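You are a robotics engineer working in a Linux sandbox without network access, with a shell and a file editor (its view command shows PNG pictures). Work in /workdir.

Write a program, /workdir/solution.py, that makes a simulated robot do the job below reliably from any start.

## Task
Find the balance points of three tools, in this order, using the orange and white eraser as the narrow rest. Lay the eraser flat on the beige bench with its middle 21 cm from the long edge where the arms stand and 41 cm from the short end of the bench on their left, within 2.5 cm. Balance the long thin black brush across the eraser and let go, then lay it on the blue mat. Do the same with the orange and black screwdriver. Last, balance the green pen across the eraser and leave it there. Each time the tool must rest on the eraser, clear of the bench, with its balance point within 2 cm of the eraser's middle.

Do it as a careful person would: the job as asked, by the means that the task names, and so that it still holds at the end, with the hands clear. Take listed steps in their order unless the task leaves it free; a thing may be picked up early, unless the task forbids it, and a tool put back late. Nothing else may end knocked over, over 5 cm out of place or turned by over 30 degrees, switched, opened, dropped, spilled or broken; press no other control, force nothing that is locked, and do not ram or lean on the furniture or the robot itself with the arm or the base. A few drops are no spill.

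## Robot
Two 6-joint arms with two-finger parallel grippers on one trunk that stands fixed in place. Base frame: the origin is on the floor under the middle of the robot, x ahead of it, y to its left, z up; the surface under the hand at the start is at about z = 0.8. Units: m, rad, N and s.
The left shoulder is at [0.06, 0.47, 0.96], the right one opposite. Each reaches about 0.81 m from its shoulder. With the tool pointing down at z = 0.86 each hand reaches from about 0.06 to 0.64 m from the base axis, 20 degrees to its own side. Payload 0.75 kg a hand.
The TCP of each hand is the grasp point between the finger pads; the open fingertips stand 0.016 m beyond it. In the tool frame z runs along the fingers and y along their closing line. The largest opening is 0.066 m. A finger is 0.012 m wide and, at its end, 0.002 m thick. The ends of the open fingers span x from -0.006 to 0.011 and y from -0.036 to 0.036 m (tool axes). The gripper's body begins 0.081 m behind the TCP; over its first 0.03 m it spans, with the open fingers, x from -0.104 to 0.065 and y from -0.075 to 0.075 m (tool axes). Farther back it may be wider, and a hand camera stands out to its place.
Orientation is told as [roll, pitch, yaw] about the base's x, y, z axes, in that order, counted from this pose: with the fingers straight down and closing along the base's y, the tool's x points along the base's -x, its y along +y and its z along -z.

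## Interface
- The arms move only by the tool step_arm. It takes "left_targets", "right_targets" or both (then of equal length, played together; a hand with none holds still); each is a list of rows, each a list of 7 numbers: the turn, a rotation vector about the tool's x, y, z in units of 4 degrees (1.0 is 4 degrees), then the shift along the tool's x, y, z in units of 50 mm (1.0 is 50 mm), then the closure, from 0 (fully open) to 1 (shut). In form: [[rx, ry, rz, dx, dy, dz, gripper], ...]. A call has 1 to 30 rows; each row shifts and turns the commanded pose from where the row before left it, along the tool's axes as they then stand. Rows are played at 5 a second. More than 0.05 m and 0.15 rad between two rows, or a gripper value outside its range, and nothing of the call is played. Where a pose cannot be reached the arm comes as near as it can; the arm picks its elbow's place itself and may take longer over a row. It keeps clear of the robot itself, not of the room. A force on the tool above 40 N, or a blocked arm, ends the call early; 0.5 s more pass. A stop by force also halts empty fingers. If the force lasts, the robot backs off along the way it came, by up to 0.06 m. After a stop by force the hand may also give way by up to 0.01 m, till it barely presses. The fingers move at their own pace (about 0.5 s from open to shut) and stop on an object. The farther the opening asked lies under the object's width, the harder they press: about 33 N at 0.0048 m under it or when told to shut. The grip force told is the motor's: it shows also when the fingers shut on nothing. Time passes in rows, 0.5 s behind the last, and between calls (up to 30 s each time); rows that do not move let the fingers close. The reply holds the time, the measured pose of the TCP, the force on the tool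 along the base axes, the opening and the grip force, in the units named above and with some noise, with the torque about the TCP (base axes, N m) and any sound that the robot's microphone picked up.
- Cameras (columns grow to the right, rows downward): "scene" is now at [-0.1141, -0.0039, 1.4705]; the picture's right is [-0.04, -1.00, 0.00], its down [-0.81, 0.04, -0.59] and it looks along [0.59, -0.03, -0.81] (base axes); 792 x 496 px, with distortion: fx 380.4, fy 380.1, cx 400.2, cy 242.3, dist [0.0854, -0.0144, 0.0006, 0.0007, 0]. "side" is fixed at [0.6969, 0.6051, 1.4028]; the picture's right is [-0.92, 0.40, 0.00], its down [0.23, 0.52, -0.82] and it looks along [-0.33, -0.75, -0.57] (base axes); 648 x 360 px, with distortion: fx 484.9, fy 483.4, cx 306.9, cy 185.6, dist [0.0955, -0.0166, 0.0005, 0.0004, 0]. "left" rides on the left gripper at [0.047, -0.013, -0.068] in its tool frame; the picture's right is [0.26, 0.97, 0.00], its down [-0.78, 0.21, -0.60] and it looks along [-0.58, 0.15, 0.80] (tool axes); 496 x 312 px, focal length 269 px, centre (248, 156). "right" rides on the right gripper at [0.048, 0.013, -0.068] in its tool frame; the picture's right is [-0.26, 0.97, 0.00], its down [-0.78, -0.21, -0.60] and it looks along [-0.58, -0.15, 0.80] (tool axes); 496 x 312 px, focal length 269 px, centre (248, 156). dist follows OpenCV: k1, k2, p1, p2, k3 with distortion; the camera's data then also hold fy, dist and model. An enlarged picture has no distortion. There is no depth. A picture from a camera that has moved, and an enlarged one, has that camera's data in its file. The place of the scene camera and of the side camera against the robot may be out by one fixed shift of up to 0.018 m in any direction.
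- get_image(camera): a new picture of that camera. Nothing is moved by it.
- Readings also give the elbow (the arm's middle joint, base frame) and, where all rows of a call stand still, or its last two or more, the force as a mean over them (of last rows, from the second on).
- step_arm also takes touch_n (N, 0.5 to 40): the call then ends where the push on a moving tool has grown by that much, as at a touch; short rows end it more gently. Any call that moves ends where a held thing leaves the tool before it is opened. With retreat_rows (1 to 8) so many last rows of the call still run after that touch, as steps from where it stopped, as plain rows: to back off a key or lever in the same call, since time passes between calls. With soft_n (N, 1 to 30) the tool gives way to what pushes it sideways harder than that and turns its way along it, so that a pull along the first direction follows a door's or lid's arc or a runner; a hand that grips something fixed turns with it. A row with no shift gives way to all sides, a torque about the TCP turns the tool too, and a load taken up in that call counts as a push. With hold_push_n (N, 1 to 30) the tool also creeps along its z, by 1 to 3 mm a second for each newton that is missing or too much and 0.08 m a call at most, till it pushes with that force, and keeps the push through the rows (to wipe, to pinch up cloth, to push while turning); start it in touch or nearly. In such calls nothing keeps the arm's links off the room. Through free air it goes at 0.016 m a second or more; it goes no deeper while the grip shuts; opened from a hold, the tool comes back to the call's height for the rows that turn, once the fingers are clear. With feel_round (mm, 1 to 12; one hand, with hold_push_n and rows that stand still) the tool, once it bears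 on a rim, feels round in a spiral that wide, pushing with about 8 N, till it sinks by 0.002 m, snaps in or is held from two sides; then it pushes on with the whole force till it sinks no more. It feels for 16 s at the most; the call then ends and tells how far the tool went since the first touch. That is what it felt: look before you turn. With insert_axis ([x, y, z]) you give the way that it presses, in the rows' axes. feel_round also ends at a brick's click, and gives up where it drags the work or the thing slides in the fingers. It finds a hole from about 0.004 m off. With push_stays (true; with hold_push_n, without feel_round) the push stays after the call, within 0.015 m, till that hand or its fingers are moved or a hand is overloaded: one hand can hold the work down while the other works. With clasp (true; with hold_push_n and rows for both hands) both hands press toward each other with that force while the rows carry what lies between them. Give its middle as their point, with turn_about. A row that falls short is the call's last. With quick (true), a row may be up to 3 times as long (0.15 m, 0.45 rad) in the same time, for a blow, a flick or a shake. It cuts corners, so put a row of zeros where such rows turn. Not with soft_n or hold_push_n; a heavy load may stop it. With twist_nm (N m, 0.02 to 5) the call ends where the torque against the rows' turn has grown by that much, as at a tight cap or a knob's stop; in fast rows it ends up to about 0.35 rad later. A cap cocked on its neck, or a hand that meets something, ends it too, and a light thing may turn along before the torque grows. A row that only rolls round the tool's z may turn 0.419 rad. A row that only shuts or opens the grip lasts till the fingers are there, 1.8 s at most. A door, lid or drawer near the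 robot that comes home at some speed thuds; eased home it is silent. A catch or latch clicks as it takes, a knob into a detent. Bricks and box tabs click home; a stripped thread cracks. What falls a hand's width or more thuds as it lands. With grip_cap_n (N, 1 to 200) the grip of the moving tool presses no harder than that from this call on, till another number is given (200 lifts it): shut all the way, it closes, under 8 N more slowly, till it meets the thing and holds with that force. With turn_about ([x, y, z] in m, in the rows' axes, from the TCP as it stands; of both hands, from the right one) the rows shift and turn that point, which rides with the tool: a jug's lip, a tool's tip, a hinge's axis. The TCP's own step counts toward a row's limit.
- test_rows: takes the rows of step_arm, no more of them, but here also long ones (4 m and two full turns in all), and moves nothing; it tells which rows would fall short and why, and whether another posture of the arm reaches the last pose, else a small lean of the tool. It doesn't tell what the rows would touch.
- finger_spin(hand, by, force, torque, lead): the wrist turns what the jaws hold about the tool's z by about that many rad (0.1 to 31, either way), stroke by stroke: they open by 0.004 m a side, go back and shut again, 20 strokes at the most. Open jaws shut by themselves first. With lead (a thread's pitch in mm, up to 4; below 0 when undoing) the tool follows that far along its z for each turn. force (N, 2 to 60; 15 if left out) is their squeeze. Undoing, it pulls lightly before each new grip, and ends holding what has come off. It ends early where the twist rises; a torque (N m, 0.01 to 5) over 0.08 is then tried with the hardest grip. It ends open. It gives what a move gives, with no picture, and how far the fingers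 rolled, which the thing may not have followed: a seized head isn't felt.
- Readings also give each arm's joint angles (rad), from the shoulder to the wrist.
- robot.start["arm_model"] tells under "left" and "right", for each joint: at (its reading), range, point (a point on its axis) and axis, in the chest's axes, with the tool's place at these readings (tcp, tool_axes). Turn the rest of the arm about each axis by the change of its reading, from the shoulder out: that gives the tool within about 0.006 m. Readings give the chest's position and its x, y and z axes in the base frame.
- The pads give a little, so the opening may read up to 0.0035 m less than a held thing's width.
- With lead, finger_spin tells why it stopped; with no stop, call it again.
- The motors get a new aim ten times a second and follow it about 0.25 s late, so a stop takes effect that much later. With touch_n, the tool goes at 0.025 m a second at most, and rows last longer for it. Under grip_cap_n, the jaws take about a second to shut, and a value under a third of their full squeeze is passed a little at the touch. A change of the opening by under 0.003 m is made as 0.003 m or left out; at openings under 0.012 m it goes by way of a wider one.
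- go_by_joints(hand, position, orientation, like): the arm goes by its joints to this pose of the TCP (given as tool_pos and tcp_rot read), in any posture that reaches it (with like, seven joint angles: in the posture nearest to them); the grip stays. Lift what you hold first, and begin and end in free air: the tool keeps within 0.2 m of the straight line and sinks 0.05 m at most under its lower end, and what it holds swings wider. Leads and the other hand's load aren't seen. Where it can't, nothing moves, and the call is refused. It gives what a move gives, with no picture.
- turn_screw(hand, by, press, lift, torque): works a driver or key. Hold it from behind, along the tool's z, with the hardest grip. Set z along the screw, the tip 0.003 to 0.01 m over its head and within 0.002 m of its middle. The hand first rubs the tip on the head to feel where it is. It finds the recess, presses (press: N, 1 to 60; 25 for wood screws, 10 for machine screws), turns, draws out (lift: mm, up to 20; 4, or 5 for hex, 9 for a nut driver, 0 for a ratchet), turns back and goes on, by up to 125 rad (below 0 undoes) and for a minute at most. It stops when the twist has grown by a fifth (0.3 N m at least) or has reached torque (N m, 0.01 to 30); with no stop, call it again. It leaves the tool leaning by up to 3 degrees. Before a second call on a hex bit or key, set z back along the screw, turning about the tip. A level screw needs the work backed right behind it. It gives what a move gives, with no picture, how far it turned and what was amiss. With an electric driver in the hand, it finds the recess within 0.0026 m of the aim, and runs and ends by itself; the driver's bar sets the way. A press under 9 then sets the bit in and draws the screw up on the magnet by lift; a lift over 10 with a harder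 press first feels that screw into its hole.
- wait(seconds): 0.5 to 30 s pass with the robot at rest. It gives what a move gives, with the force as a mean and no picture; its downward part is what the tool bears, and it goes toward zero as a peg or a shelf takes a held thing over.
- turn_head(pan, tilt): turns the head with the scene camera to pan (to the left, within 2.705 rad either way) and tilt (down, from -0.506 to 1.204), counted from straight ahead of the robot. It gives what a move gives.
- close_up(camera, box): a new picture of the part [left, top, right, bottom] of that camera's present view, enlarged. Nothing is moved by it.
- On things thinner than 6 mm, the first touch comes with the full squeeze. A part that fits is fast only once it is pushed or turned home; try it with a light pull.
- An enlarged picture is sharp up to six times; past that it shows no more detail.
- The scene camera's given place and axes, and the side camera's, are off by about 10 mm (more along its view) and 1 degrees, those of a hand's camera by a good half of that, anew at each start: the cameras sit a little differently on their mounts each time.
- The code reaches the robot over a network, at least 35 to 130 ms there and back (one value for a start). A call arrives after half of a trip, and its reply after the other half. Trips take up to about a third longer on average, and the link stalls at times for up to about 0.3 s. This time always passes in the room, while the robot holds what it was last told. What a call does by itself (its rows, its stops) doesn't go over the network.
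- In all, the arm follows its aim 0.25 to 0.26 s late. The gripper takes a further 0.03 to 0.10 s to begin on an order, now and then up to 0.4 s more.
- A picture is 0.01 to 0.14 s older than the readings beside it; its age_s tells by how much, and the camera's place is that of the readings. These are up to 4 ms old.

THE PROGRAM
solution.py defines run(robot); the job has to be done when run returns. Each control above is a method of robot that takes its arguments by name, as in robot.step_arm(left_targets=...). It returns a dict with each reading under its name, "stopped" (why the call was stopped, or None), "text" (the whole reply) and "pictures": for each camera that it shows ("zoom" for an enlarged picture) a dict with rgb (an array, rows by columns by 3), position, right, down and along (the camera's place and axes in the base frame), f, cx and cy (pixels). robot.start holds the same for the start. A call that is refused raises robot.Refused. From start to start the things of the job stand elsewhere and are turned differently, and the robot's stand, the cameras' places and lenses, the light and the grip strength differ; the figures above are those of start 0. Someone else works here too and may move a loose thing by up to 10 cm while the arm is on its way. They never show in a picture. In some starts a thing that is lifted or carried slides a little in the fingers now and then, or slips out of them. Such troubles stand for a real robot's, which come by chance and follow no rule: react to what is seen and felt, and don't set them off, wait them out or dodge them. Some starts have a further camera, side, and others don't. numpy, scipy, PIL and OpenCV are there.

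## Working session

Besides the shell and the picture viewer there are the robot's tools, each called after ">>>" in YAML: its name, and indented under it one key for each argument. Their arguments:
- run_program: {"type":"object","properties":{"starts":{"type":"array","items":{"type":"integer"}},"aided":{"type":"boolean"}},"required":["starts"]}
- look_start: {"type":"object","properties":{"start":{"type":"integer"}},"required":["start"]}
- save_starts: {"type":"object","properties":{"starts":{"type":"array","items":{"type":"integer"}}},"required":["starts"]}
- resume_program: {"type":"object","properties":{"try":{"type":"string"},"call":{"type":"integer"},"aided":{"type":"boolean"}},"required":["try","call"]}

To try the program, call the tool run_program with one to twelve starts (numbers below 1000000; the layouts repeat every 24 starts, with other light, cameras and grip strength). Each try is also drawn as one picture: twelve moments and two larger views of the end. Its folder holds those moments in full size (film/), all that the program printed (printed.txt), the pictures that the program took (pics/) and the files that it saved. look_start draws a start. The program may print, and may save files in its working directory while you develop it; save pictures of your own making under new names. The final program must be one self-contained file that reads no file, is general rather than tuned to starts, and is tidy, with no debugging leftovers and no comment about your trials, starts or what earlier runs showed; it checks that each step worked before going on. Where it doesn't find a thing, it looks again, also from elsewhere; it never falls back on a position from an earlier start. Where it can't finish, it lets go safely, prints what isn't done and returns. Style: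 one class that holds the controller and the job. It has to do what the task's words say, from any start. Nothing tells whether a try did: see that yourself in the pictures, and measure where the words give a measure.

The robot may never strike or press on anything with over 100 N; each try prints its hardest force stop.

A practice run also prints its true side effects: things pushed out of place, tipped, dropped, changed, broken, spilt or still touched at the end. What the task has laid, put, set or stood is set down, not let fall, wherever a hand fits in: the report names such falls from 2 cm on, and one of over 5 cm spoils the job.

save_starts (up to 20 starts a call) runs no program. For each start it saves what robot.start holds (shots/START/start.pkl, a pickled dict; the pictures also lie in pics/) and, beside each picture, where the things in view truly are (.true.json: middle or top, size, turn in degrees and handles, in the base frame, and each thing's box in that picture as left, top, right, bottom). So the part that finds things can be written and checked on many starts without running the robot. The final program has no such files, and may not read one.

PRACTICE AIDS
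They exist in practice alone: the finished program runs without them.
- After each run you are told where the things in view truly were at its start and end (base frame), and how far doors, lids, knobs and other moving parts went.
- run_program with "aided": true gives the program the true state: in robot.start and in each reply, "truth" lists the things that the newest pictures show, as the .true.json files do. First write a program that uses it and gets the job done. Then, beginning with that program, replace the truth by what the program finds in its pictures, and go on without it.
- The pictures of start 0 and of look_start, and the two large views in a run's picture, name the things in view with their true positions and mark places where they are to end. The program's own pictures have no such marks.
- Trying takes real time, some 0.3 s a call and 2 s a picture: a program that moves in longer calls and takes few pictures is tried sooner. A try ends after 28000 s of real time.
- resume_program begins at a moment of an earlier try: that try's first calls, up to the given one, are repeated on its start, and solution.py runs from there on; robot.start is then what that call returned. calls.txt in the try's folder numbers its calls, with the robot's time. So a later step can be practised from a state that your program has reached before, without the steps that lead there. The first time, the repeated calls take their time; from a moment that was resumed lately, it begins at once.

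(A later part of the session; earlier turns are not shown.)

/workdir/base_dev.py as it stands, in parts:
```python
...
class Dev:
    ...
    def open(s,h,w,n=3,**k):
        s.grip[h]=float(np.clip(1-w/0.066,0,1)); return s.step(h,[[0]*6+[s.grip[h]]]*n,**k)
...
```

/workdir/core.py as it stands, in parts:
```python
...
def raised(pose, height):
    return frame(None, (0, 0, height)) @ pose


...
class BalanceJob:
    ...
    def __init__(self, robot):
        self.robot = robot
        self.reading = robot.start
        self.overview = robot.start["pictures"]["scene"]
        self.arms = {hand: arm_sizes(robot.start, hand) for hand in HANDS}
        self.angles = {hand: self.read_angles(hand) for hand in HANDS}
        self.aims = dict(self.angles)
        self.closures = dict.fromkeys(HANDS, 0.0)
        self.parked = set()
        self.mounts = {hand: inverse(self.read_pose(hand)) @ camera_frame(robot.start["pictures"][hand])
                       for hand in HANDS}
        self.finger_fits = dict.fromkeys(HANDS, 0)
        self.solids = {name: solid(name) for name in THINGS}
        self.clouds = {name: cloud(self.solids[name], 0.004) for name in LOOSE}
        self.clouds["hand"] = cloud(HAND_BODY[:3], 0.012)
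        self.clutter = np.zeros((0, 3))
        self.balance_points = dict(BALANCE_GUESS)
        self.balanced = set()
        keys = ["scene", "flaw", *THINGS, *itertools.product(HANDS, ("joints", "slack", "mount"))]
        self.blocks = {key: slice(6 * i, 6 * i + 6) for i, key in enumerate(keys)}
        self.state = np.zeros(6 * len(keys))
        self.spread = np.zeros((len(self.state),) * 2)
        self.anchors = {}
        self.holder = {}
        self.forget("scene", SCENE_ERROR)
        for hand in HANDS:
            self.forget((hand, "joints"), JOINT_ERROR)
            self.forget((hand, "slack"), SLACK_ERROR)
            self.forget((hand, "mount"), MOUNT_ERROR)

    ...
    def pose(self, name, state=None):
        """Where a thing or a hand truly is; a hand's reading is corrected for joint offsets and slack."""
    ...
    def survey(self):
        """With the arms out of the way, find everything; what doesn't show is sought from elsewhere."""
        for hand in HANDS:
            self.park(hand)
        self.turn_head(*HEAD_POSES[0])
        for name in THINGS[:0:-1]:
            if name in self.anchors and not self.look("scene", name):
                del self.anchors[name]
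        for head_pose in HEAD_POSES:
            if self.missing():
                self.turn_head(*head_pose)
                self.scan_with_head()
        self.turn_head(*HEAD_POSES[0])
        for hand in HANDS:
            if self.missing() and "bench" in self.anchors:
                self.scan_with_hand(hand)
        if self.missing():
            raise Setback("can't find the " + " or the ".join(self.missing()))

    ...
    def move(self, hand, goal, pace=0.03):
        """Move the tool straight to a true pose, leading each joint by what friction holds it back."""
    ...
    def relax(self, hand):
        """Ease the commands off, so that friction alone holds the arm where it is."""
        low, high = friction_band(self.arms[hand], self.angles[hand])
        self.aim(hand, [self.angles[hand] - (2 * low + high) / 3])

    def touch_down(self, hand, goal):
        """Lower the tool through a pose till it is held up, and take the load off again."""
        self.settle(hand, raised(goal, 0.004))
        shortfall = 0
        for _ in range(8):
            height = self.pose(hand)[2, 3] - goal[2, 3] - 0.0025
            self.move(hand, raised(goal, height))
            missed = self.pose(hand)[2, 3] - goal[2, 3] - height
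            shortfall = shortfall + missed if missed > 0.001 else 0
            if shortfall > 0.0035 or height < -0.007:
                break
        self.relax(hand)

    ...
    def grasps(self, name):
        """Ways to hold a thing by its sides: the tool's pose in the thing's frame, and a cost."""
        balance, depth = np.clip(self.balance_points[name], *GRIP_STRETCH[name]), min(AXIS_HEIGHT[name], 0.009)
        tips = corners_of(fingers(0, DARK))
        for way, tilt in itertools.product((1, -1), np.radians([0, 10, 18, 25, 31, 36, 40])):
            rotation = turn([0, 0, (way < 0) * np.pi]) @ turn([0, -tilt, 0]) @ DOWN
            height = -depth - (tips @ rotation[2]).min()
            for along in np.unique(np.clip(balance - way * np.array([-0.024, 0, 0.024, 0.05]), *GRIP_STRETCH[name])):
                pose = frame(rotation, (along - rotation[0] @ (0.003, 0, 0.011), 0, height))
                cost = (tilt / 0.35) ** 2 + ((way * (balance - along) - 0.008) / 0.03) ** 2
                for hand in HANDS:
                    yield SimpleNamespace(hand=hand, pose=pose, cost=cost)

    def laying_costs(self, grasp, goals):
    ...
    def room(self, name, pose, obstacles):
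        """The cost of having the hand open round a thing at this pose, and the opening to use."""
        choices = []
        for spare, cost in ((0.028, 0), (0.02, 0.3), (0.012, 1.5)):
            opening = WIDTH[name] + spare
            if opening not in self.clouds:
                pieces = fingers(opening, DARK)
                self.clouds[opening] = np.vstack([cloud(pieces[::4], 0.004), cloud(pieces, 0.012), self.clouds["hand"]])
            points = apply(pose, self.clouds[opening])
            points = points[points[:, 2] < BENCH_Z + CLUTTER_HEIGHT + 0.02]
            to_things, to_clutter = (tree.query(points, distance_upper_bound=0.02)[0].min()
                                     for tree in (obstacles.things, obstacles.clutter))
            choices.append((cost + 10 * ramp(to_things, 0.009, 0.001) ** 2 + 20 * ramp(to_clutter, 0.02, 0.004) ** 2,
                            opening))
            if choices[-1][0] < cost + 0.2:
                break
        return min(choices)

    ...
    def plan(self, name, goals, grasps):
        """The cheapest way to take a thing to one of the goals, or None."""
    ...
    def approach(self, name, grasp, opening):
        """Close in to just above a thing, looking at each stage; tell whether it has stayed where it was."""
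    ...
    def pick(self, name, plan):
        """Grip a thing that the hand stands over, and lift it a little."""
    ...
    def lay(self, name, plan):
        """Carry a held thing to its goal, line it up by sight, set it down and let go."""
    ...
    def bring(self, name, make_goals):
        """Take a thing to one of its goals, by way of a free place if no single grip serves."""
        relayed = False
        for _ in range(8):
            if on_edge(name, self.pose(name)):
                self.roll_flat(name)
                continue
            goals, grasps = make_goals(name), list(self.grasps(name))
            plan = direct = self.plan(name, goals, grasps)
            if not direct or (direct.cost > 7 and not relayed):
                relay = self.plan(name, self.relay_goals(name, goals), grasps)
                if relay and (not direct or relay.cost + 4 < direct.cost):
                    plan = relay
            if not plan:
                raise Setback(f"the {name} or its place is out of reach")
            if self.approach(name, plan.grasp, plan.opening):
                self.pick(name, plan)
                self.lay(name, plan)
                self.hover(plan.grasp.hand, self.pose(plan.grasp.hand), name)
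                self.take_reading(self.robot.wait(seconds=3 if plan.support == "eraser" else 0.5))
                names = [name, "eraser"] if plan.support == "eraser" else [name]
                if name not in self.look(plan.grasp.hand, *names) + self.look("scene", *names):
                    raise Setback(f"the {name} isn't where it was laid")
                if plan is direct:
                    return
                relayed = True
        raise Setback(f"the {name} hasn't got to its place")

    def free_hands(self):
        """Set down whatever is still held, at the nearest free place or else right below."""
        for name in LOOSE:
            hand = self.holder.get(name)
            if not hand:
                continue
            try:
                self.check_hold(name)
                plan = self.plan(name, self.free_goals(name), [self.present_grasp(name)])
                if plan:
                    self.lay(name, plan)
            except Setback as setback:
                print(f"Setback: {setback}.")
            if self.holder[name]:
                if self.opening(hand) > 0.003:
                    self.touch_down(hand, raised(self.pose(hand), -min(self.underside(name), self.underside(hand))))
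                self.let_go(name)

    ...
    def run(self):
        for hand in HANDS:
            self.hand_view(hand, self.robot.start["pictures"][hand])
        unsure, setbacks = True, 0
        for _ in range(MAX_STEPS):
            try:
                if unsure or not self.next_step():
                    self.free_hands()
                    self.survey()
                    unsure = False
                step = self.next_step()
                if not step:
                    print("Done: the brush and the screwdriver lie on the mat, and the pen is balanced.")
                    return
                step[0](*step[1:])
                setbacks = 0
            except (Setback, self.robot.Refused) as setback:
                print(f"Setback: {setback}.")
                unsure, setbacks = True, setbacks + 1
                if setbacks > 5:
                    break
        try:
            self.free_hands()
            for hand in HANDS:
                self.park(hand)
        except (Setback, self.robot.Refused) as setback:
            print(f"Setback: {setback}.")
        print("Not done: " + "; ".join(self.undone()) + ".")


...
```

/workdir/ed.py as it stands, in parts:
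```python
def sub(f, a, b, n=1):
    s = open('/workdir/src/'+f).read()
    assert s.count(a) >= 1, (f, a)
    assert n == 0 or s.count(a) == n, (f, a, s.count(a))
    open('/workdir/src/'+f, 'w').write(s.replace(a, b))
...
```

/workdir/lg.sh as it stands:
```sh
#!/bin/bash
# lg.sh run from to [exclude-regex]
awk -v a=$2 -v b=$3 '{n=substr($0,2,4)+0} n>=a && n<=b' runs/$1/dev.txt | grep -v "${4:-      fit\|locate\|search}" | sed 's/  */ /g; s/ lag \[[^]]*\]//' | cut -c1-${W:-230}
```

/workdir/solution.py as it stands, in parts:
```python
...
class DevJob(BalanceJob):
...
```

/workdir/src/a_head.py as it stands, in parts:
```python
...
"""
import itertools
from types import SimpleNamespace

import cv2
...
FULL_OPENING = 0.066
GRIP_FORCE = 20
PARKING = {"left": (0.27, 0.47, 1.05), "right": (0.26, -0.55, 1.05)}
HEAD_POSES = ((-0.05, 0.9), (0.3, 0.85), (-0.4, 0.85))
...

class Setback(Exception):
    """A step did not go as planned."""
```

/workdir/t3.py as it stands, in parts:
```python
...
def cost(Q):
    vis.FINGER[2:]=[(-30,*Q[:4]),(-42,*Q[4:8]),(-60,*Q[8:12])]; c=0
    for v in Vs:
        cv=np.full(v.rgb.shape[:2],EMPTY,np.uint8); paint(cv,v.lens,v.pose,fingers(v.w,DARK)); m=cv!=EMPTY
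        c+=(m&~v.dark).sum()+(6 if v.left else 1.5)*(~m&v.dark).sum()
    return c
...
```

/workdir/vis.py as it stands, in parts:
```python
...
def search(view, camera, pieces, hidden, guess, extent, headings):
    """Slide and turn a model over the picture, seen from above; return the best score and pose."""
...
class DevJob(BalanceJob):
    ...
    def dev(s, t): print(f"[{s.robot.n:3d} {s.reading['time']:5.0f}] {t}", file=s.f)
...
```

```bash
cd /workdir && W=200 ./lg.sh 011_start34 215 262; ls runs/011_start34/ov_2[2-6]*
```

```text
[216 250] move right by [ -47.9 325.4 -129.1] err [-1.2 2.4 0.6] [ 0. -0.1 0.1] tips 104.6 F[-5.6, -10.9, 0.1] w66.1
[217 250] look right pen [ 296.1 -224. 804.9] h179.8 p0.2 ERR [-7.9 -2. -0.1] h-0.2 tilt 0 [0.8, 0.81]
[218 252] move right by [ 69.3 0.5 -48.2] err [1. 0.2 0.6] [-0.2 -0.1 0.1] tips 55.4 F[0.8, 2.1, 7.8] w66.1
[220 254] look right pen [ 297.2 -223.7 804.9] h179.9 p0.2 ERR [-6.8 -1.7 -0.1] h-0.1 tilt 0 [0.8, 0.81]
[221 256] move right by [ -1.1 2.4 -36.2] err [-0.6 0.4 -0.2] [-0.3 -0.5 0.2] tips 17.7 F[2.7, 1.5, 7.2] w37.1
[222 256] look right pen [ 297.1 -223.7 804.9] h179.9 p0.2 ERR [-6.9 -1.7 -0.1] h-0.1 tilt 0 [0.8, 0.81]
[223 258] move right by [ 0.9 -0.3 -14.1] err [-0.4 -0.1 0.1] [-0.1 -0.2 -0.1] tips 4.0 F[1.2, 3.9, 6.7] w37.1
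[224 259] move right by [ 0.4 0.1 -2.5] err [-0.6 -1.6 -1.2] [0.2 0.3 0.2] tips 0.3 F[-9.5, -8.9, 5.8] w37.1
[225 260] move right by [ 0.6 1.6 -2.5] err [-0.5 -1.3 2.7] [ 0.3 -0. 0.3] tips 0.5 F[-10.1, -11.8, 15.5] w38.0
[226 261] move right by [ 0.5 1.3 -2.5] err [-0.6 -0.5 2.4] [ 0.2 -0.1 -0.2] tips 0.4 F[-10.9, -12.3, 28.1] w39.1
[227 262] pre-grip right w38.0 g3.6 tips 0.6 F[1.8, 2.1, 8.3] pen [ 297.1 -223.7 804.9] h179.9 p0.2 ERR [-6.9 -1.7 -0.1] h-0.1 tilt 0 [0.8, 0.81]
[228 264] gripped right w9.3 g20.3 tips 0.8 F[1.8, 1.3, 3.4] pen [ 297.6 -223.6 805.3] h179.8 p-0.3 ERR [-6.4 -1.6 0.3] h-0.2 tilt 0 [0.8, 0.81] inhand [-21.1 0. 16.7] [-0. -9.9]
[229 266] move right by [ 0. 0. 16.] err [-0.4 -0.7 -2.6] [0.4 0.4 0.1] tips 14.2 F[-0.7, -2.5, -10.6] w9.3
[230 266] look right pen [ 296.6 -224.5 818.9] h179.8 p0.6 ERR [-6.4 -1.5 -0.1] h-0.2 tilt 1 [0.814, 0.824] inhand [-20.7 -0. 16.3] [ -0.1 -10.4]
[231 266] look scene MISSED pen [ 296.6 -224.5 818.9] h179.8 p0.6 ERR [-6.4 -1.5 -0.1] h-0.2 tilt 1 [0.814, 0.824] inhand [-20.7 -0. 16.3] [ -0.1 -10.4]
[232 267] move right by [-0.1 -0.1 12.3] err [-0. 0.7 1.5] [-0.5 0.1 -0.4] tips 28.0 F[2.7, 2.2, -9.5] w9.3
[233 272] move right by [131.3 199.2 -1.5] err [-1.3 0.6 -2.5] [-0.5 0.5 0. ] tips 24.0 F[-14.8, -17.5, -0.4] w9.3
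[234 272] look right pen [403.8 -0.7 828.9] h-91.2 p0.6 ERR [-8.2 2.3 0.9] h-0.2 tilt 1 [0.822, 0.834] inhand [-20.7 -0. 16.1] [ -0.1 -10.5]
[234 272] look right MISSED eraser [408.7 1.2 806.2] h179.1 p0.3 ERR [-8.3 0.2 0.2] h0.1 tilt 0 [0.8, 0.812]
[235 272] look scene pen [407.3 -2.4 827.3] h-91.5 p0.6 ERR [-4.7 0.6 -0.7] h-0.5 tilt 1 [0.822, 0.834] inhand [-20.6 -0. 16.1] [ -0.1 -10.5]
[235 272] look scene eraser [409.7 1.9 806.2] h179.5 p0.4 ERR [-7.3 0.9 0.2] h0.5 tilt 0 [0.8, 0.812]
[236 274] move right by [ 2.8 4.1 -4.3] err [ 1.8 0.1 -2.2] [ 0.1 0.1 -0.1] tips 15.9 F[-10.3, -10.2, 2.2] w9.3
[237 275] move right by [-1.8 -0.1 2.2] err [ 1.1 0.3 -1.6] [ 0. -0.2 -0.1] tips 16.5 F[14.0, 17.1, -4.4] w9.3
[238 276] move right by [-1.1 -0.3 1.6] err [-0.5 -1.3 -0.7] [-0.3 0.2 -0.1] tips 17.4 F[9.9, 11.2, -6.5] w9.3
[239 277] move right by [0.5 1.3 0.7] err [-0.2 -1.7 -0.7] [-0.2 0.3 0.4] tips 17.4 F[2.2, 2.4, -8.0] w9.3
[240 278] move right by [0.2 1.7 0.7] err [ 0.6 -0.2 0.2] [ 0.2 -0. 0.1] tips 18.3 F[6.0, 6.4, -5.9] w9.3
[241 278] look right pen [410.4 1.7 823.5] h-90.7 p-0.0 ERR [-4.6 0.7 -0.5] h0.3 tilt 1 [0.819, 0.83] inhand [-20.6 0. 16.1] [ -0.1 -10.5]
[241 278] look right MISSED eraser [409.7 1.9 806.2] h179.5 p0.4 ERR [-7.3 0.9 0.2] h0.5 tilt 0 [0.8, 0.812]
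[242 278] look scene pen [411.2 2. 822.5] h-90.6 p-0.2 ERR [-3.8 1. -1.5] h0.4 tilt 1 [0.819, 0.83] inhand [-20.7 -0. 16.1] [ -0.1 -10.4]
[242 278] look scene eraser [409.7 1.8 806.2] h179.5 p0.4 ERR [-7.3 0.8 0.2] h0.5 tilt 0 [0.8, 0.812]
[243 279] move right by [-1.4 -0.2 -2.3] err [-0.1 0.1 -0.1] [ 0.1 -0.2 -0.1] tips 15.0 F[1.6, 0.0, -0.6] w9.3
[243 279] over right w9.3 g20.6 tips 15.0 F[1.6, 0.0, -0.6] pen [409.5 1.9 820.2] h-90.3 p-0.2 ERR [-4.5 0.9 -1.8] h-0.3 tilt 1 [0.817, 0.827] inhand [-20.7 -0. 16.1] [ -0.1 -10.4]
[244 280] move right by [ 0.1 -0.1 -2.9] err [-0.7 -1.2 -0.4] [-0.1 0.3 -0. ] tips 11.8 F[-15.4, -18.0, 1.0] w9.3
[245 281] set right w9.3 g20.1 tips 11.7 F[0.0, 0.4, 0.2] pen [408.3 0. 816.6] h-90.4 p0.4 ERR [-4.7 1. -1.4] h-0.4 tilt 1 [0.813, 0.824] inhand [-20.7 -0. 16.1] [ -0.1 -10.4]
[246 283] loosed right w15.1 g0.0 tips 11.7 F[5.0, 5.6, 1.4] pen [408.3 0. 815. ] h-90.4 p0.0 ERR [-2.7 1. -1. ] h-0.4 tilt 18 [0.81, 0.823]
[247 285] opened right w37.1 g0.2 tips 11.5 F[5.3, 6.5, 1.4] pen [408.3 0. 815. ] h-90.4 p0.0 ERR [-2.7 1. -1. ] h-0.4 tilt 18 [0.81, 0.823]
[248 286] move right by [ 0. 0. 40.] err [-0.2 1.1 -0.9] [-0.2 -0.1 -0.2] tips 50.5 F[-1.7, -2.5, -8.7] w37.1
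[249 288] move right by [-28.7 -36.8 52.2] err [1.2 0.5 2.8] [ 0.3 -0.2 0.4] tips 106.7 F[16.2, 19.0, -0.3] w37.1
[251 290] move right by [ 25.8 -21.5 -3. ] err [-1.1 -0.2 -1.5] [-0. 0.2 -0.2] tips 102.4 F[-10.6, -11.8, -1.2] w66.1
[253 294] look right pen [405.8 1.5 815.6] h-90.1 p-0.7 ERR [-5.2 2.5 -0.4] h-0.1 tilt 18 [0.81, 0.823]
[253 294] look right eraser [409.9 1.9 806.2] h-179.8 p0.4 ERR [-7.1 0.9 0.2] h1.2 tilt 0 [0.8, 0.812]
[254 294] look scene pen [405.5 0.2 817.2] h-90.2 p-0.3 ERR [-5.5 1.2 1.2] h-0.2 tilt 18 [0.81, 0.823]
[254 294] look scene eraser [409.7 1.8 806.2] h179.6 p0.4 ERR [-7.3 0.8 0.2] h0.6 tilt 0 [0.8, 0.812]
[254 294] BAL pen True under 12.4 pitch -0.3 eraser at [-1.5 4.2] true [-2. 6.] tilt 18 [0.81, 0.823]
[254 294] SURVEY
[255 299] move right by [-144.4 -468. 130.3] err [ 0. -0.2 2.5] [0.1 0.1 0.2] tips 236.5 F[0.4, 1.4, -9.2] w66.1
[257 300] look scene pen [405.5 0.1 817.1] h-90.2 p-0.4 ERR [-5.5 1.1 1.1] h-0.2 tilt 18 [0.81, 0.823]
[258 300] look scene screwdriver [594.4 144.5 815.1] h137.0 p-3.4 ERR [-7.6 2.5 -2.9] h0.0 tilt 0 [0.803, 0.834]
[259 300] look scene brush [586.3 73.1 807.2] h136.9 p0.3 ERR [-7.7 2.1 0.2] h-0.1 tilt 0 [0.803, 0.812]
[260 300] look scene eraser [409.5 1.7 806.2] h179.5 p0.4 ERR [-7.5 0.7 0.2] h0.5 tilt 0 [0.8, 0.812]
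[261 300] look scene mat [605.1 104.8 801.3] h91.7 p-0.0 ERR [-8.9 2.8 0.3] h-179.3 tilt 0 [0.8, 0.803] (old)
[261 300] bench [244.7 410.8 800.1] h0.2 p-0.0 ERR [-10.3 0.8 0.1] h0.2 tilt 0 None
[261 300] left joints [ 0.7 -0. -0. -1.1 3. 0.1] mount [ 1.6 -1.1 0.6 -0.4 0.1 -0. ]
[261 300] right joints [ 0.1 0.1 0.2 0.3 1.1 -1.2] mount [ 2.4 3.3 12.4 -0.2 -0.3 -0.3]
[261 300] cpu 20
runs/011_start34/ov_220_right.jpg
runs/011_start34/ov_222_right.jpg
runs/011_start34/ov_230_right.jpg
runs/011_start34/ov_231_scene.jpg
runs/011_start34/ov_234_right.jpg
runs/011_start34/ov_235_scene.jpg
runs/011_start34/ov_241_right.jpg
runs/011_start34/ov_242_scene.jpg
runs/011_start34/ov_253_right.jpg
runs/011_start34/ov_254_scene.jpg
runs/011_start34/ov_257_scene.jpg
runs/011_start34/ov_258_scene.jpg
runs/011_start34/ov_259_scene.jpg
runs/011_start34/ov_260_scene.jpg
runs/011_start34/ov_261_scene.jpg
```

```bash
cd /workdir && python3 - <<'E'
import re,glob,numpy as np
L=[]
for f in glob.glob('runs/01[01]_start*/dev.txt'):
    for l in open(f):
        m=re.search(r'F\[([^\]]*)\]',l)
        if m: L.append((np.linalg.norm([float(x) for x in m.group(1).split(',')]),f.split('/')[1],re.sub(' +',' ',l.strip())[:150]))
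L.sort(reverse=True)
for x in L[:14]: print(round(x[0],1),x[1],x[2])
print(len(L))
from scipy.spatial import cKDTree
import scipy; print(scipy.__version__, cKDTree(np.zeros((0,3))).query(np.zeros((2,3)),distance_upper_bound=.1))
E
grep -h "locate screwdriver" runs/011_start*/dev.txt | sed 's/.*screwdriver//' | head -70 | paste - - - | cut -c1-170; grep -h "joints" runs/011_*/dev.txt
```

```text
38.6 010_start1 [284 310] move right by [-0.2 0.9 -2.5] err [ 0.4 -0.9 2.5] [ 0. -0.2 0. ] tips 0.9 F[-4.8, -3.2, 38.2] lag [ -4.4 -23.5 -1.8 -6.2 20.8 1.9] w38.7
35.6 010_start9 [ 78 81] move right by [-0.1 -0.1 2.6] err [-0.1 -0.3 -2.5] [ 0.3 0.1 -0.1] tips 1.4 F[20.0, 28.8, -6.0] lag [ -0.4 65.3 -24.7 12.1 17.6 -9.6] w42.0
34.5 011_start31 [243 276] move right by [ 0.6 0.3 -2.5] err [-0.4 -0.3 2.3] [ 0.1 0. -0. ] tips 0.6 F[-18.9, -14.6, 24.9] lag [ 2.8 -19.5 11.5 -10.9 20.3 12.1] w36.0
33.9 010_start9 [ 79 82] move right by [0.1 0.3 2.5] err [-0.6 -0. -0.3] [-0. -0.1 0. ] tips 3.8 F[19.1, 27.5, -5.5] lag [ 0.7 62.8 -18.3 9.2 13.5 -4.7] w42.0
33.7 010_start9 [ 77 80] move right by [-0. 0. 2.8] err [ 0.1 0.1 -2.6] [ 0.2 0.1 -0.1] tips 1.4 F[18.5, 27.9, -4.0] lag [ -0.7 58.8 -19.7 12.7 13.8 -9.4] w42.1
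32.6 011_start34 [226 261] move right by [ 0.5 1.3 -2.5] err [-0.6 -0.5 2.4] [ 0.2 -0.1 -0.2] tips 0.4 F[-10.9, -12.3, 28.1] lag [ 2.4 -16.9 14.2 -3. 28.6 5.4] w39.1
32.5 010_start4 [332 343] move right by [-0.1 0.1 -2.5] err [0.1 0.5 2.7] [-0.2 -0.1 0.1] tips -0.0 F[-6.5, -2.5, 31.7] lag [ 3.7 -21.8 -0.6 -1.6 24.9 -5.9] w38.4
32.2 011_start32 [235 304] move right by [252.1 -9.3 -0.1] err [-2.4 -1.5 -4.5] [0.3 0.6 0.3] tips 27.6 F[-28.4, -15.2, 1.1] lag [-2.2 2.9 29.7 -6.2 -5.3 5.6] w32.6
32.2 010_start9 [ 74 78] move right by [ 2. -1. 3.2] err [ 0. 0.1 -1.5] [0.1 0.3 0.1] tips 15.3 F[-18.6, -26.3, 0.9] lag [ 1.2 13.4 3.9 3.6 2.2 -1.7] w42.0
32.1 011_start32 [176 228] move left by [-0.7 -1.6 -2.5] err [1. 0.9 2.3] [ 0.1 0.6 -0.3] tips 4.4 F[-12.8, 26.3, 13.2] lag [ 6.7 -13.1 11.4 -1. 12.9 3.1] w30.6
31.6 010_start9 [ 70 73] move right by [101.9 62.8 -46. ] err [-1. 0.9 -3.2] [-0.3 0. -0.3] tips 51.9 F[-17.4, -26.4, 0.4] lag [-1.8 5.1 21.6 4.4 -4. -0.7] w66.0
31.3 010_start9 [176 183] move left by [ 0.2 -0.9 -2.5] err [ 0.4 -0.1 2.2] [ 0.1 -0.1 -0. ] tips 6.0 F[-14.4, 25.6, 10.7] lag [ 1. -6.3 7.9 -6. 15. 2.6] w31.6
30.6 010_start9 [ 80 83] move right by [ 0.6 0. -2.5] err [1.4 2.7 0.2] [-0.6 -0.4 0.1] tips 1.3 F[-18.1, -24.1, 5.1] lag [1.1 7.7 7.6 4.7 2.3 0.5] w42.2
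30.4 010_start4 [302 314] move right by [ 1.5 -0. 3.1] err [ 0.1 -0.5 1.2] [ 0.1 -0.3 -0.1] tips 15.9 F[27.4, 11.9, -5.9] lag [ 3. 56.8 1.2 -0. 5.7 4. ] w32.5
2173
1.16.1 (array([inf, inf]), array([0, 0]))
 [(314, 0.86, False), None]	 [(131, 0.81, False), (128, 0.79, False)]	 [(166, 0.88, False), None]
 [(194, 0.86, False), None]	 [(171, 0.79, False), (175, 0.79, False)]	 [(98, 0.79, False), None]
 [(159, 0.75, False), (166, 0.76, False)]	 [(162, 0.86, False), None]	 [(138, 0.78, False), (141, 0.79, False)]
 [(215, 0.75, False), (212, 0.75, False)]	 [(205, 0.9, False), None]	 [(228, 0.91, False), None]
 [(238, 0.86, False), None]	 [(264, 0.86, False), None]	 [(166, 0.97, False), None]
 [(268, 0.87, False), None]	 [(141, 0.82, False), (147, 0.84, False)]	 [(268, 0.86, False), None]
 [(131, 0.78, False), (132, 0.78, False)]	 [(172, 0.84, False), (173, 0.84, False)]	 [(174, 0.68, False), (164, 0.67, False)]
 [(196, 0.88, False), None]	 [(161, 0.83, False), (158, 0.81, False)]	 [(188, 0.81, False), (194, 0.82, False)]
 [(248, 0.77, False), (260, 0.79, False)]	 [(153, 0.81, False), (153, 0.81, False)]	 [(262, 0.79, False), (264, 0.8, False)]
 [(84, 0.98, False), None]	 [(172, 0.88, False), None]	 [(286, 0.8, False), (292, 0.81, False)]
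 [(288, 0.81, False), (300, 0.82, False)]	 [None, (298, 0.87, False)]	 [None, (298, 0.86, False)]
 [(297, 0.85, False), (296, 0.85, False)]	 [(128, 0.78, False), (124, 0.76, False)]	 [(173, 0.89, False), None]
 [(200, 0.88, False), None]	 [(200, 0.81, False), (207, 0.82, False)]	 [(110, 0.89, False), None]
 [(183, 0.77, False), (182, 0.75, False)]	 [(160, 0.86, False), None]	 [(129, 0.77, False), (129, 0.77, False)]
 [(202, 0.72, False), (201, 0.72, False)]	 [(198, 0.9, False), None]	 [(234, 0.9, False), None]
 [(250, 0.89, False), None]	 [(264, 0.91, False), None]	 [(167, 0.98, False), None]
 [(262, 0.91, False), None]	 [(138, 0.8, False), (137, 0.79, False)]	 [(258, 0.9, False), None]
 [(112, 0.71, False), (112, 0.71, False)]	 [(190, 0.88, False), None]	 [(166, 0.66, False), (173, 0.68, False)]
 [(192, 0.88, False), None]	 [(184, 0.84, False), (183, 0.84, False)]	 [(212, 0.79, False), (218, 0.8, False)]
 [(236, 0.82, False), (242, 0.83, False)]	 [(122, 0.7, False), (154, 0.8, False)]	 [(149, 0.64, False), (155, 0.64, False)]
 [(51, 0.9, False), None]	 [(170, 0.9, False), None]	 [(258, 0.76, False), (270, 0.77, False)]
 [(290, 0.8, False), (284, 0.8, False)]	 [(326, 0.88, False), None]	 [(160, 0.84, False), (158, 0.83, False)]
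 [(152, 0.9, False), None]	 [(188, 0.87, False), None]	 [(137, 0.69, False), (138, 0.7, False)]
 [(37, 0.95, False), None]		
[259   297] left joints [-0.5  0.1 -0.5  2.7  0.4  0.3] mount [ 6.7  2.6 -2.9 -0.3 -0.2 -0.1]
[259   297] right joints [ 1.1  0.3 -0.5 -2.  -1.6 -4.8] mount [-0.4  0.3 11.7 -0.  -0.6  0.7]
[298   346] left joints [ 0.6 -0.3  0.2 -0.4  0.3 -3.1] mount [  1.   -2.2 -17.6   0.1  -0.4  -0.4]
[298   346] right joints [ 1.   0.3 -0.6 -0.9 -2.3 -1.1] mount [-2.3 -2.8 -5.3 -0.1  0.   0.6]
[279   318] left joints [-0.5  0.2 -0.3  1.   1.7  1. ] mount [ 2.   0.8 14.2 -0.  -0.1  0.4]
[279   318] right joints [ 1.9 -0.1  0.4 -4.   0.1  1.8] mount [-0.3  4.9 13.3 -0.2 -0.7 -0.3]
[273   308] left joints [-0.2 -0.3  0.6  0.7  0.9  1.9] mount [ 2.7  3.9 -8.5 -0.1  0.2  0. ]
[273   308] right joints [-1.3 -0.1  0.   3.7  2.  -3.9] mount [ 6.9  6.5 -8.  -0.3 -0.5  0. ]
[298   377] left joints [-1.   0.2 -0.1  3.5 -1.1  0.8] mount [ 4.5  3.3 -9.6 -0.  -0.2  0.6]
[298   377] right joints [-0.3  0.2 -0.8  1.5 -0.9  0.8] mount [-0.9 -7.4  0.1  0.4 -0.1  0.4]
[261   300] left joints [ 0.7 -0.  -0.  -1.1  3.   0.1] mount [ 1.6 -1.1  0.6 -0.4  0.1 -0. ]
[261   300] right joints [ 0.1  0.1  0.2  0.3  1.1 -1.2] mount [ 2.4  3.3 12.4 -0.2 -0.3 -0.3]
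```

```bash
cd /workdir && awk '{n=substr($0,2,4)+0} n>=66 && n<=86' runs/010_start9/dev.txt | grep -v "   fit\|locate\|search" | sed 's/  */ /g' | cut -c1-200; python3 - <<'E'
import re,glob,numpy as np
# touch-down sequences
for f in sorted(glob.glob('runs/011_start*/dev.txt'))[:4]:
    seq=[]
    for l in open(f):
        m=re.search(r'move (\w+) by \[([^\]]*)\] err \[([^\]]*)\].*tips (\S+) F\[([^\]]*)\]',l)
        if m and abs(float(m.group(2).split()[2])+2.5)<.05:
            seq.append(f"{float(m.group(3).split()[2]):+.1f}/{float(m.group(5).split(',')[2]):.0f}N/{m.group(4)}")
        elif seq and not m:
            print(f[9:16],l.split(']')[1].split()[0],' '.join(seq)); seq=[]
E
```

```text
[ 66 68] move right by [-38. -47.1 47.5] err [ 0.6 -0.2 1.5] [-0.2 -0.5 0.3] tips 105.3 F[16.4, 21.6, -0.6] lag [ 2.1 48.4 0.6 -5. -8.9 4.3] w42.0
[ 68 70] move right by [ 4.9 -2.7 -1.6] err [ 0.8 0.3 -1.3] [0.3 0.1 0. ] tips 102.6 F[-15.7, -19.6, -3.9] lag [ 1.7 11.8 3.6 -0.8 6.7 3.6] w66.0
[ 69 70] look right brush [524. -7.1 804.4] h178.3 p0.1 ERR [ 1. -11.1 0.4] h-1.7 tilt 0 [0.8, 0.809]
[ 70 73] move right by [101.9 62.8 -46. ] err [-1. 0.9 -3.2] [-0.3 0. -0.3] tips 51.9 F[-17.4, -26.4, 0.4] lag [-1.8 5.1 21.6 4.4 -4. -0.7] w66.0
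[ 72 75] look right brush [523.6 -7.9 804.4] h178.2 p0.1 ERR [ 0.6 -11.9 0.4] h-1.8 tilt 0 [0.8, 0.809]
[ 73 77] move right by [ 0.8 -3.4 -34.6] err [-2. 1. -3.2] [-0.2 -0. -0.4] tips 13.6 F[-4.9, -3.9, 3.2] lag [ 2.2 7.1 4.4 0.1 -3.5 0. ] w42.0
[ 74 78] move right by [ 2. -1. 3.2] err [ 0. 0.1 -1.5] [0.1 0.3 0.1] tips 15.3 F[-18.6, -26.3, 0.9] lag [ 1.2 13.4 3.9 3.6 2.2 -1.7] w42.0
[ 75 78] look right brush [523.6 -7.9 804.4] h178.2 p0.1 ERR [ 0.6 -11.9 0.4] h-1.8 tilt 0 [0.8, 0.809]
[ 76 79] move right by [ -0.1 -0.1 -10.8] err [ 0. -0. -2.8] [0.2 0.5 0. ] tips 1.2 F[-1.0, -0.5, 4.5] lag [ -0.3 13.7 -13.2 12.1 11.2 -8.2] w42.0
[ 77 80] move right by [-0. 0. 2.8] err [ 0.1 0.1 -2.6] [ 0.2 0.1 -0.1] tips 1.4 F[18.5, 27.9, -4.0] lag [ -0.7 58.8 -19.7 12.7 13.8 -9.4] w42.1
[ 78 81] move right by [-0.1 -0.1 2.6] err [-0.1 -0.3 -2.5] [ 0.3 0.1 -0.1] tips 1.4 F[20.0, 28.8, -6.0] lag [ -0.4 65.3 -24.7 12.1 17.6 -9.6] w42.0
[ 79 82] move right by [0.1 0.3 2.5] err [-0.6 -0. -0.3] [-0. -0.1 0. ] tips 3.8 F[19.1, 27.5, -5.5] lag [ 0.7 62.8 -18.3 9.2 13.5 -4.7] w42.0
[ 80 83] move right by [ 0.6 0. -2.5] err [1.4 2.7 0.2] [-0.6 -0.4 0.1] tips 1.3 F[-18.1, -24.1, 5.1] lag [1.1 7.7 7.6 4.7 2.3 0.5] w42.2
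[ 81 84] move right by [-1.4 -2.7 -2.5] err [1.5 2.8 2.2] [-0.2 -0.4 -0.2] tips 1.2 F[11.9, 17.5, 5.2] lag [ 3.1 15.5 -21.4 1.3 3.2 -5. ] w41.4
[ 82 85] move right by [-1.5 -2.8 -2.5] err [-0.3 0.6 2.7] [-0.2 -0.3 -0.4] tips 1.5 F[12.3, 16.7, -2.8] lag [ 4.7 45.4 -17.3 -6.6 2. -8.8] w41.6
[ 84 86] pre-grip right w42.0 g0.1 tips 1.4 F[-16.3, -23.4, 1.1] brush [523.6 -7.9 804.4] h178.2 p0.1 ERR [ 0.6 -11.9 0.4] h-1.8 tilt 0 [0.8, 0.809] TRUE [0.523, 0.004, 0.804] 180.0 eraser [0.42, -0.1
[ 86 88] gripped right w13.1 g17.1 tips 3.7 F[-15.7, -24.1, 2.2] brush [524.4 -7.4 806.7] h178.3 p-0.0 ERR [ 1.4 -11.4 1.7] h-0.7 tilt 0 [0.8, 0.809] inhand [-18.2 0. 28.1] [ -0. -29.5] TRUE [0.523, 0
start24 pre-grip +0.3/8N/1.3 +2.5/15N/1.3 +2.5/19N/1.3
start24 set +0.7/3N/3.0 +2.1/11N/2.6 +2.6/12N/2.6
start24 pre-grip +1.4/13N/2.1 +2.5/15N/2.2
start24 set +2.5/9N/4.1 +2.5/6N/4.1
start24 set +2.0/12N/5.0 +2.4/16N/5.0
start24 set +2.2/1N/13.2 -2.5/4N/8.2 +2.0/10N/7.8 +2.3/12N/7.5
start24 pre-grip -1.0/5N/1.1 +2.3/14N/0.9 +2.5/20N/0.9
start26 pre-grip -0.6/4N/1.4 +2.4/12N/1.4 +2.6/14N/1.4
start26 set +1.0/7N/2.6 +2.4/9N/2.5 +2.9/10N/2.7
start26 pre-grip +1.2/6N/2.3 +2.3/11N/2.1
start26 set +2.3/10N/3.2 +2.5/12N/3.2
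start26 set +0.2/7N/4.4 +2.4/7N/4.3 +2.4/16N/4.2
start26 set -2.3/8N/7.0 +2.5/7N/6.9 +2.4/9N/6.8
start26 pre-grip -0.4/6N/1.3 +2.5/12N/1.3 +2.4/17N/1.2
start27 pre-grip +0.7/5N/1.6 +1.5/12N/0.6 +2.6/16N/0.6
start27 set -1.5/3N/0.9 +2.1/12N/0.5 +2.5/10N/0.4
start27 pre-grip +0.1/3N/0.8 +2.0/11N/0.4 +2.5/15N/0.5
start27 set +2.2/14N/3.5 +2.5/9N/3.8 +2.4/15N/3.7 +2.4/18N/3.5
start27 set -0.6/4N/5.8 +1.0/11N/4.3 +2.5/10N/4.3 +2.5/8N/4.3
start27 set -1.0/7N/4.2 +2.5/8N/4.2 +2.2/15N/3.9
start27 pre-grip -0.3/5N/1.0 +2.3/19N/0.8 +2.4/25N/0.7
start31 pre-grip +1.1/12N/1.9 +2.4/15N/1.8
start31 set -0.4/5N/1.7 +1.3/11N/0.5 +2.4/13N/0.4
start31 pre-grip +1.0/9N/1.9 +2.5/12N/2.0 +2.5/18N/2.0
start31 set +2.3/7N/4.2 +2.2/9N/3.9
start31 set -0.6/9N/7.1 +2.2/12N/6.8 +2.5/10N/6.8
start31 fit +0.2/0N/104.2
start31 set +0.3/4N/7.4 +2.4/8N/7.3 +2.1/10N/6.9
start31 fit +0.3/1N/104.2
start31 pre-grip +0.0/8N/1.6 +1.7/16N/0.7 +2.3/25N/0.6
```

```bash
cd /workdir && python3 - <<'E'
from ed import *
import re
sub('a_head.py','''class Setback(Exception):
    """A step did not go as planned."""


''','')
for f in ('d_see.py','e_move.py','g_job.py'):
    s=open('src/'+f).read()
    s=s.replace('raise Setback(','raise RuntimeError(').replace('except Setback as','except RuntimeError as').replace('except (Setback,','except (RuntimeError,')
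    open('src/'+f,'w').write(s)
sub('e_move.py','''            if shortfall > 0.0035 or height < -0.007:
''','''            if shortfall > 0.0035 or (shortfall and self.reading[hand + "_force"][2] > TOUCH_FORCE) or height < -0.007:
''')
sub('a_head.py','GRIP_FORCE = 20\n','GRIP_FORCE, TOUCH_FORCE = 20, 15\n')
sub('f_plan.py','distance_upper_bound=0.02)[0].min()','distance_upper_bound=0.02)[0].min(initial=0.02)')
sub('a_head.py','import itertools\n','import itertools\nfrom collections import Counter\n')
sub('c_est.py','''        self.balanced = set()
''','''        self.balanced = set()
        self.attempts = Counter()
''')
sub('f_plan.py','''        """Ways to hold a thing by its sides: the tool's pose in the thing's frame, and a cost."""''',
'''        """Ways to hold a thing by its sides (the tool's pose in its frame); one that keeps failing costs more."""''')
sub('f_plan.py','''                    yield SimpleNamespace(hand=hand, pose=pose, cost=cost)
''','''                    kind = (name, hand, way, tilt)
                    yield SimpleNamespace(hand=hand, pose=pose, kind=kind, cost=cost + 3 * (self.attempts[kind] // 2))
''')
sub('g_job.py','''            if self.approach(name, plan.grasp, plan.opening):
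                self.pick(name, plan)
                self.lay(name, plan)
''','''            self.attempts[plan.grasp.kind] += 1
            if self.approach(name, plan.grasp, plan.opening):
                self.pick(name, plan)
                self.lay(name, plan)
                self.attempts.clear()
''')
E
cat > x_tmp.py <<'E'
# fault injection, chosen by layout
_init=DevJob.__init__
def _i(s,r):
    _init(s,r); e=s.robot.truth['eraser']['centre']
    s.mode={0.277:'blind',0.393:'stop_hold',0.368:'stop_pick',0.37:'blind_all'}.get(e[0]); s.fired=0; s.scans=0; print('MODE',s.mode)
DevJob.__init__=_i
_find=DevJob.find
def find(s,name,views):
    if s.mode=='blind' and name=='pen' and views[0].camera=='scene' and not s.fired:
        return
    if s.mode=='blind_all' and name in('brush',) and s.scans<2: return
    if s.mode=='blind_all' and name in('pen',) and s.scans<3: return
    _find(s,name,views)
DevJob.find=find
_scan=DevJob.scan_with_head
def scan(s): s.scans+=1; _scan(s)
DevJob.scan_with_head=scan
_td=DevJob.touch_down
def td(s,hand,goal):
    _td(s,hand,goal)
    if s.fired<2 and (s.mode=='stop_hold' and s.holder.get('brush') or s.mode=='stop_pick' and not any(s.holder.values())):
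        s.fired+=1
        for k in range(14): s.move(hand,raised(s.pose(hand),-0.006))
        s.relax(hand)
DevJob.touch_down=td
E
./build.sh dev x_tmp.py; grep -n Setback solution.py; awk 'length>120' core.py | grep -v DEV
```

```text
1451 solution.py
1260:                print(f"Setback: {setback}.")
1331:                print(f"Setback: {setback}.")
1340:            print(f"Setback: {setback}.")
```

>>> run_program:
  starts: [48,50,51,58]
  aided: true

```text
start 48: the program ran to its end; ended at 506 s after 430 calls; force stops 2, the hardest at 40 N; side effects: none; picture: runs/012_start48/film.png
truly, at the start (base frame, m): eraser middle [0.277, -0.063, 0.806], turned -180.0 degrees; test bench top [0.61, -0.55, 0.8], turned -180.0 degrees; flux brush middle [0.401, -0.018, 0.804], turned -180.0 degrees; rework mat top [0.662, -0.111, 0.802], turned 80.0 degrees; cross screwdriver middle [0.321, 0.198, 0.815], turned -180.0 degrees; pen middle [0.441, -0.23, 0.805], turned -180.0 degrees
truly, at the end (base frame, m): eraser middle [0.42, -0.098, 0.806], turned 179.0 degrees; test bench top [0.61, -0.55, 0.8], turned -180.0 degrees; flux brush middle [0.637, -0.084, 0.807], turned -145.0 degrees; rework mat top [0.662, -0.111, 0.802], turned 80.0 degrees; cross screwdriver middle [0.657, -0.14, 0.818], turned 35.0 degrees; pen middle [0.417, -0.098, 0.817], turned -91.0 degrees; near tester start button middle [0.502, -0.882, 0.931], slid to -0.0 (shut 0.0, open 0.004); small board tray middle [0.612, -0.475, 0.832], turned 180.0 degrees
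truly, parts that move: near tester start button slides from 0 (shut) to 4 (open) mm: -0 at the start, -0 to -0 on the way, -0 at the end; tray clamp air switch turns from 0 (shut) to 90 (open) degrees: 0 at the start, 0 to 0 on the way, 0 at the end
MODE blind
Setback: the brush isn't where it was.
Setback: the right arm stopped: stopped in row 3 (right hand): the force on the tool passed its limit at 40 N (the readings are from after the stop); the commanded pose is now the measured one.
Setback: the right arm stopped: stopped in row 2 (right hand): the force on the tool passed its limit at 40 N (the readings are from after the stop); the commanded pose is now the measured one.
Setback: the brush isn't in the fingers.
Setback: the brush isn't in the fingers.
The brush balances -1 mm from its middle toward its tip.
BAL brush True under 12.2 pitch 0.1 eraser at [-3.2  1.5] true [-3.   1.9] tilt 0 [0.812, 0.821]
The screwdriver balances -17 mm from its middle toward its tip.
BAL screwdriver True under 7.9 pitch -0.1 eraser at [-17.2  -0.1] true [-17.   0.] tilt 4 [0.806, 0.849]
The pen balances +0 mm from its middle toward its tip.
BAL pen True under 12.2 pitch -0.5 eraser at [0.4 0.8] true [-0.1  3. ] tilt 0 [0.812, 0.822]
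Done: the brush and the screwdriver lie on the mat, and the pen is balanced.

start 50: the program ran to its end; ended at 445 s after 402 calls; force stops 2, the hardest at 56 N; side effects: none; picture: runs/012_start50/film.png
truly, at the start (base frame, m): eraser middle [0.393, 0.002, 0.806], turned 180.0 degrees; test bench top [0.61, -0.55, 0.8], turned 180.0 degrees; flux brush middle [0.445, 0.04, 0.804], turned 180.0 degrees; rework mat top [0.673, -0.186, 0.802], turned 8.0 degrees; cross screwdriver middle [0.325, 0.13, 0.815], turned 180.0 degrees; pen middle [0.432, -0.216, 0.805], turned 180.0 degrees; small board tray middle [0.612, -0.475, 0.832], turned 180.0 degrees
truly, at the end (base frame, m): eraser middle [0.42, -0.1, 0.806], turned -180.0 degrees; test bench top [0.61, -0.55, 0.8], turned 180.0 degrees; flux brush middle [0.631, -0.165, 0.807], turned 37.0 degrees; rework mat top [0.673, -0.186, 0.802], turned 8.0 degrees; cross screwdriver middle [0.671, -0.234, 0.818], turned 23.0 degrees; pen middle [0.417, -0.1, 0.817], turned -89.0 degrees; near tester start button middle [0.502, -0.882, 0.931], slid to -0.0 (shut 0.0, open 0.004); small board tray middle [0.612, -0.475, 0.832], turned 180.0 degrees
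truly, parts that move: near tester start button slides from 0 (shut) to 4 (open) mm: -0 at the start, -0 to -0 on the way, -0 at the end; tray clamp air switch turns from 0 (shut) to 90 (open) degrees: 0 at the start, 0 to 0 on the way, 0 at the end; main switch turns from 0 (shut) to 90 (open) degrees: 90 at the start, 90 to 90 on the way, 90 at the end
MODE stop_hold
Setback: the left arm stopped: stopped in row 2 (left hand): the force on the tool passed its limit at 54 N (the readings are from after the stop); the commanded pose is now the measured one.
Setback: the left arm stopped: stopped in row 2 (left hand): the force on the tool passed its limit at 56 N (the readings are from after the stop); the commanded pose is now the measured one.
The brush balances -1 mm from its middle toward its tip.
BAL brush True under 11.0 pitch -0.1 eraser at [-0.4  0.7] true [1. 2.] tilt 0 [0.812, 0.821]
The screwdriver balances -17 mm from its middle toward its tip.
BAL screwdriver True under 7.0 pitch 0.6 eraser at [-15.8  -2.2] true [-15.   -1.7] tilt 4 [0.805, 0.85]
The pen balances +0 mm from its middle toward its tip.
BAL pen True under 11.8 pitch -0.3 eraser at [0.4 1.5] true [0.1 3. ] tilt 0 [0.812, 0.822]
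Done: the brush and the screwdriver lie on the mat, and the pen is balanced.

start 51: the program ran to its end; ended at 371 s after 335 calls; force stops 2, the hardest at 51 N; side effects: none; picture: runs/012_start51/film.png
truly, at the start (base frame, m): eraser middle [0.368, -0.057, 0.806], turned 180.0 degrees; test bench top [0.61, -0.55, 0.8], turned 180.0 degrees; flux brush middle [0.306, 0.007, 0.804], turned 180.0 degrees; rework mat top [0.584, -0.167, 0.802], turned -87.0 degrees; cross screwdriver middle [0.442, 0.086, 0.815], turned 180.0 degrees; pen middle [0.396, -0.323, 0.805], turned 180.0 degrees; rework mat middle [0.584, -0.167, 0.801], turned -87.0 degrees
truly, at the end (base frame, m): eraser middle [0.419, -0.098, 0.806], turned -180.0 degrees; test bench top [0.61, -0.55, 0.8], turned 180.0 degrees; flux brush middle [0.615, -0.195, 0.807], turned -118.0 degrees; rework mat top [0.583, -0.167, 0.802], turned -88.0 degrees; cross screwdriver middle [0.514, -0.17, 0.818], turned 93.0 degrees; pen middle [0.416, -0.099, 0.817], turned -91.0 degrees; near tester start button middle [0.502, -0.882, 0.931], slid to -0.0 (shut 0.0, open 0.004); small board tray middle [0.612, -0.475, 0.832], turned 180.0 degrees
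truly, parts that move: tray clamp air switch turns from 0 (shut) to 90 (open) degrees: 0 at the start, 0 to 0 on the way, 0 at the end; main switch turns from 0 (shut) to 90 (open) degrees: 90 at the start, 90 to 90 on the way, 90 at the end; near tester start button slides from 0 (shut) to 4 (open) mm: -0 at the start, -0 to -0 on the way, -0 at the end
MODE stop_pick
Setback: the right arm stopped: stopped in row 2 (right hand): the force on the tool passed its limit at 51 N (the readings are from after the stop); the commanded pose is now the measured one.
Setback: the right arm stopped: stopped in row 2 (right hand): the force on the tool passed its limit at 50 N (the readings are from after the stop); the commanded pose is now the measured one.
The brush balances -1 mm from its middle toward its tip.
BAL brush True under 12.0 pitch 0.0 eraser at [-0.8 -3.3] true [-1. -3.] tilt 0 [0.812, 0.821]
The screwdriver balances -17 mm from its middle toward its tip.
BAL screwdriver True under 6.9 pitch 0.7 eraser at [-15.9  -0.6] true [-15.   -0.7] tilt 4 [0.805, 0.85]
The pen balances +0 mm from its middle toward its tip.
BAL pen True under 11.8 pitch -0.5 eraser at [-0.9  1.4] true [-1.1  3. ] tilt 0 [0.812, 0.822]
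Done: the brush and the screwdriver lie on the mat, and the pen is balanced.

start 58: the program ran to its end; ended at 293 s after 264 calls; force stops 0; side effects: none; picture: runs/012_start58/film.png
truly, at the start (base frame, m): eraser middle [0.37, 0.101, 0.806], turned 180.0 degrees; flux brush middle [0.333, 0.266, 0.804], turned 180.0 degrees; rework mat top [0.614, 0.103, 0.802], turned -89.0 degrees; cross screwdriver middle [0.458, 0.351, 0.815], turned 180.0 degrees; pen middle [0.304, -0.222, 0.805], turned 180.0 degrees; rework mat middle [0.614, 0.103, 0.801], turned -89.0 degrees; sponge middle [0.78, 0.33, 0.816]
truly, at the end (base frame, m): eraser middle [0.418, 0.001, 0.806], turned 179.0 degrees; test bench top [0.61, -0.45, 0.8], turned 180.0 degrees; flux brush middle [0.596, 0.07, 0.807], turned 136.0 degrees; rework mat top [0.614, 0.101, 0.802], turned -89.0 degrees; cross screwdriver middle [0.602, 0.142, 0.818], turned 136.0 degrees; pen middle [0.413, 0.002, 0.816], turned -89.0 degrees; near tester reset button middle [0.502, -0.828, 0.931], slid to -0.0 (shut 0.0, open 0.004); near tester power switch middle [0.566, -0.773, 0.936], turned to 90.0 degrees (shut 0.0, open 90.0)
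truly, parts that move: near tester power switch turns from 0 (shut) to 90 (open) degrees: 90 at the start, 90 to 90 on the way, 90 at the end; spray bottle trigger turns from 0 (shut) to 20 (open) degrees: -0 at the start, -0 to -0 on the way, -0 at the end; near tester reset button slides from 0 (shut) to 4 (open) mm: -0 at the start, -0 to -0 on the way, -0 at the end
MODE blind_all
The brush balances -1 mm from its middle toward its tip.
BAL brush True under 12.3 pitch 0.3 eraser at [-0.3  1.7] true [1. 2.] tilt 0 [0.812, 0.821]
The screwdriver balances -17 mm from its middle toward its tip.
BAL screwdriver True under 8.5 pitch -0.6 eraser at [-18.3  -3.8] true [-17.8  -3.9] tilt 3 [0.807, 0.848]
The pen balances +0 mm from its middle toward its tip.
BAL pen True under 12.6 pitch -0.1 eraser at [1.2 3.5] true [1.1 5. ] tilt 36 [0.808, 0.824]
Done: the brush and the screwdriver lie on the mat, and the pen is balanced.
```

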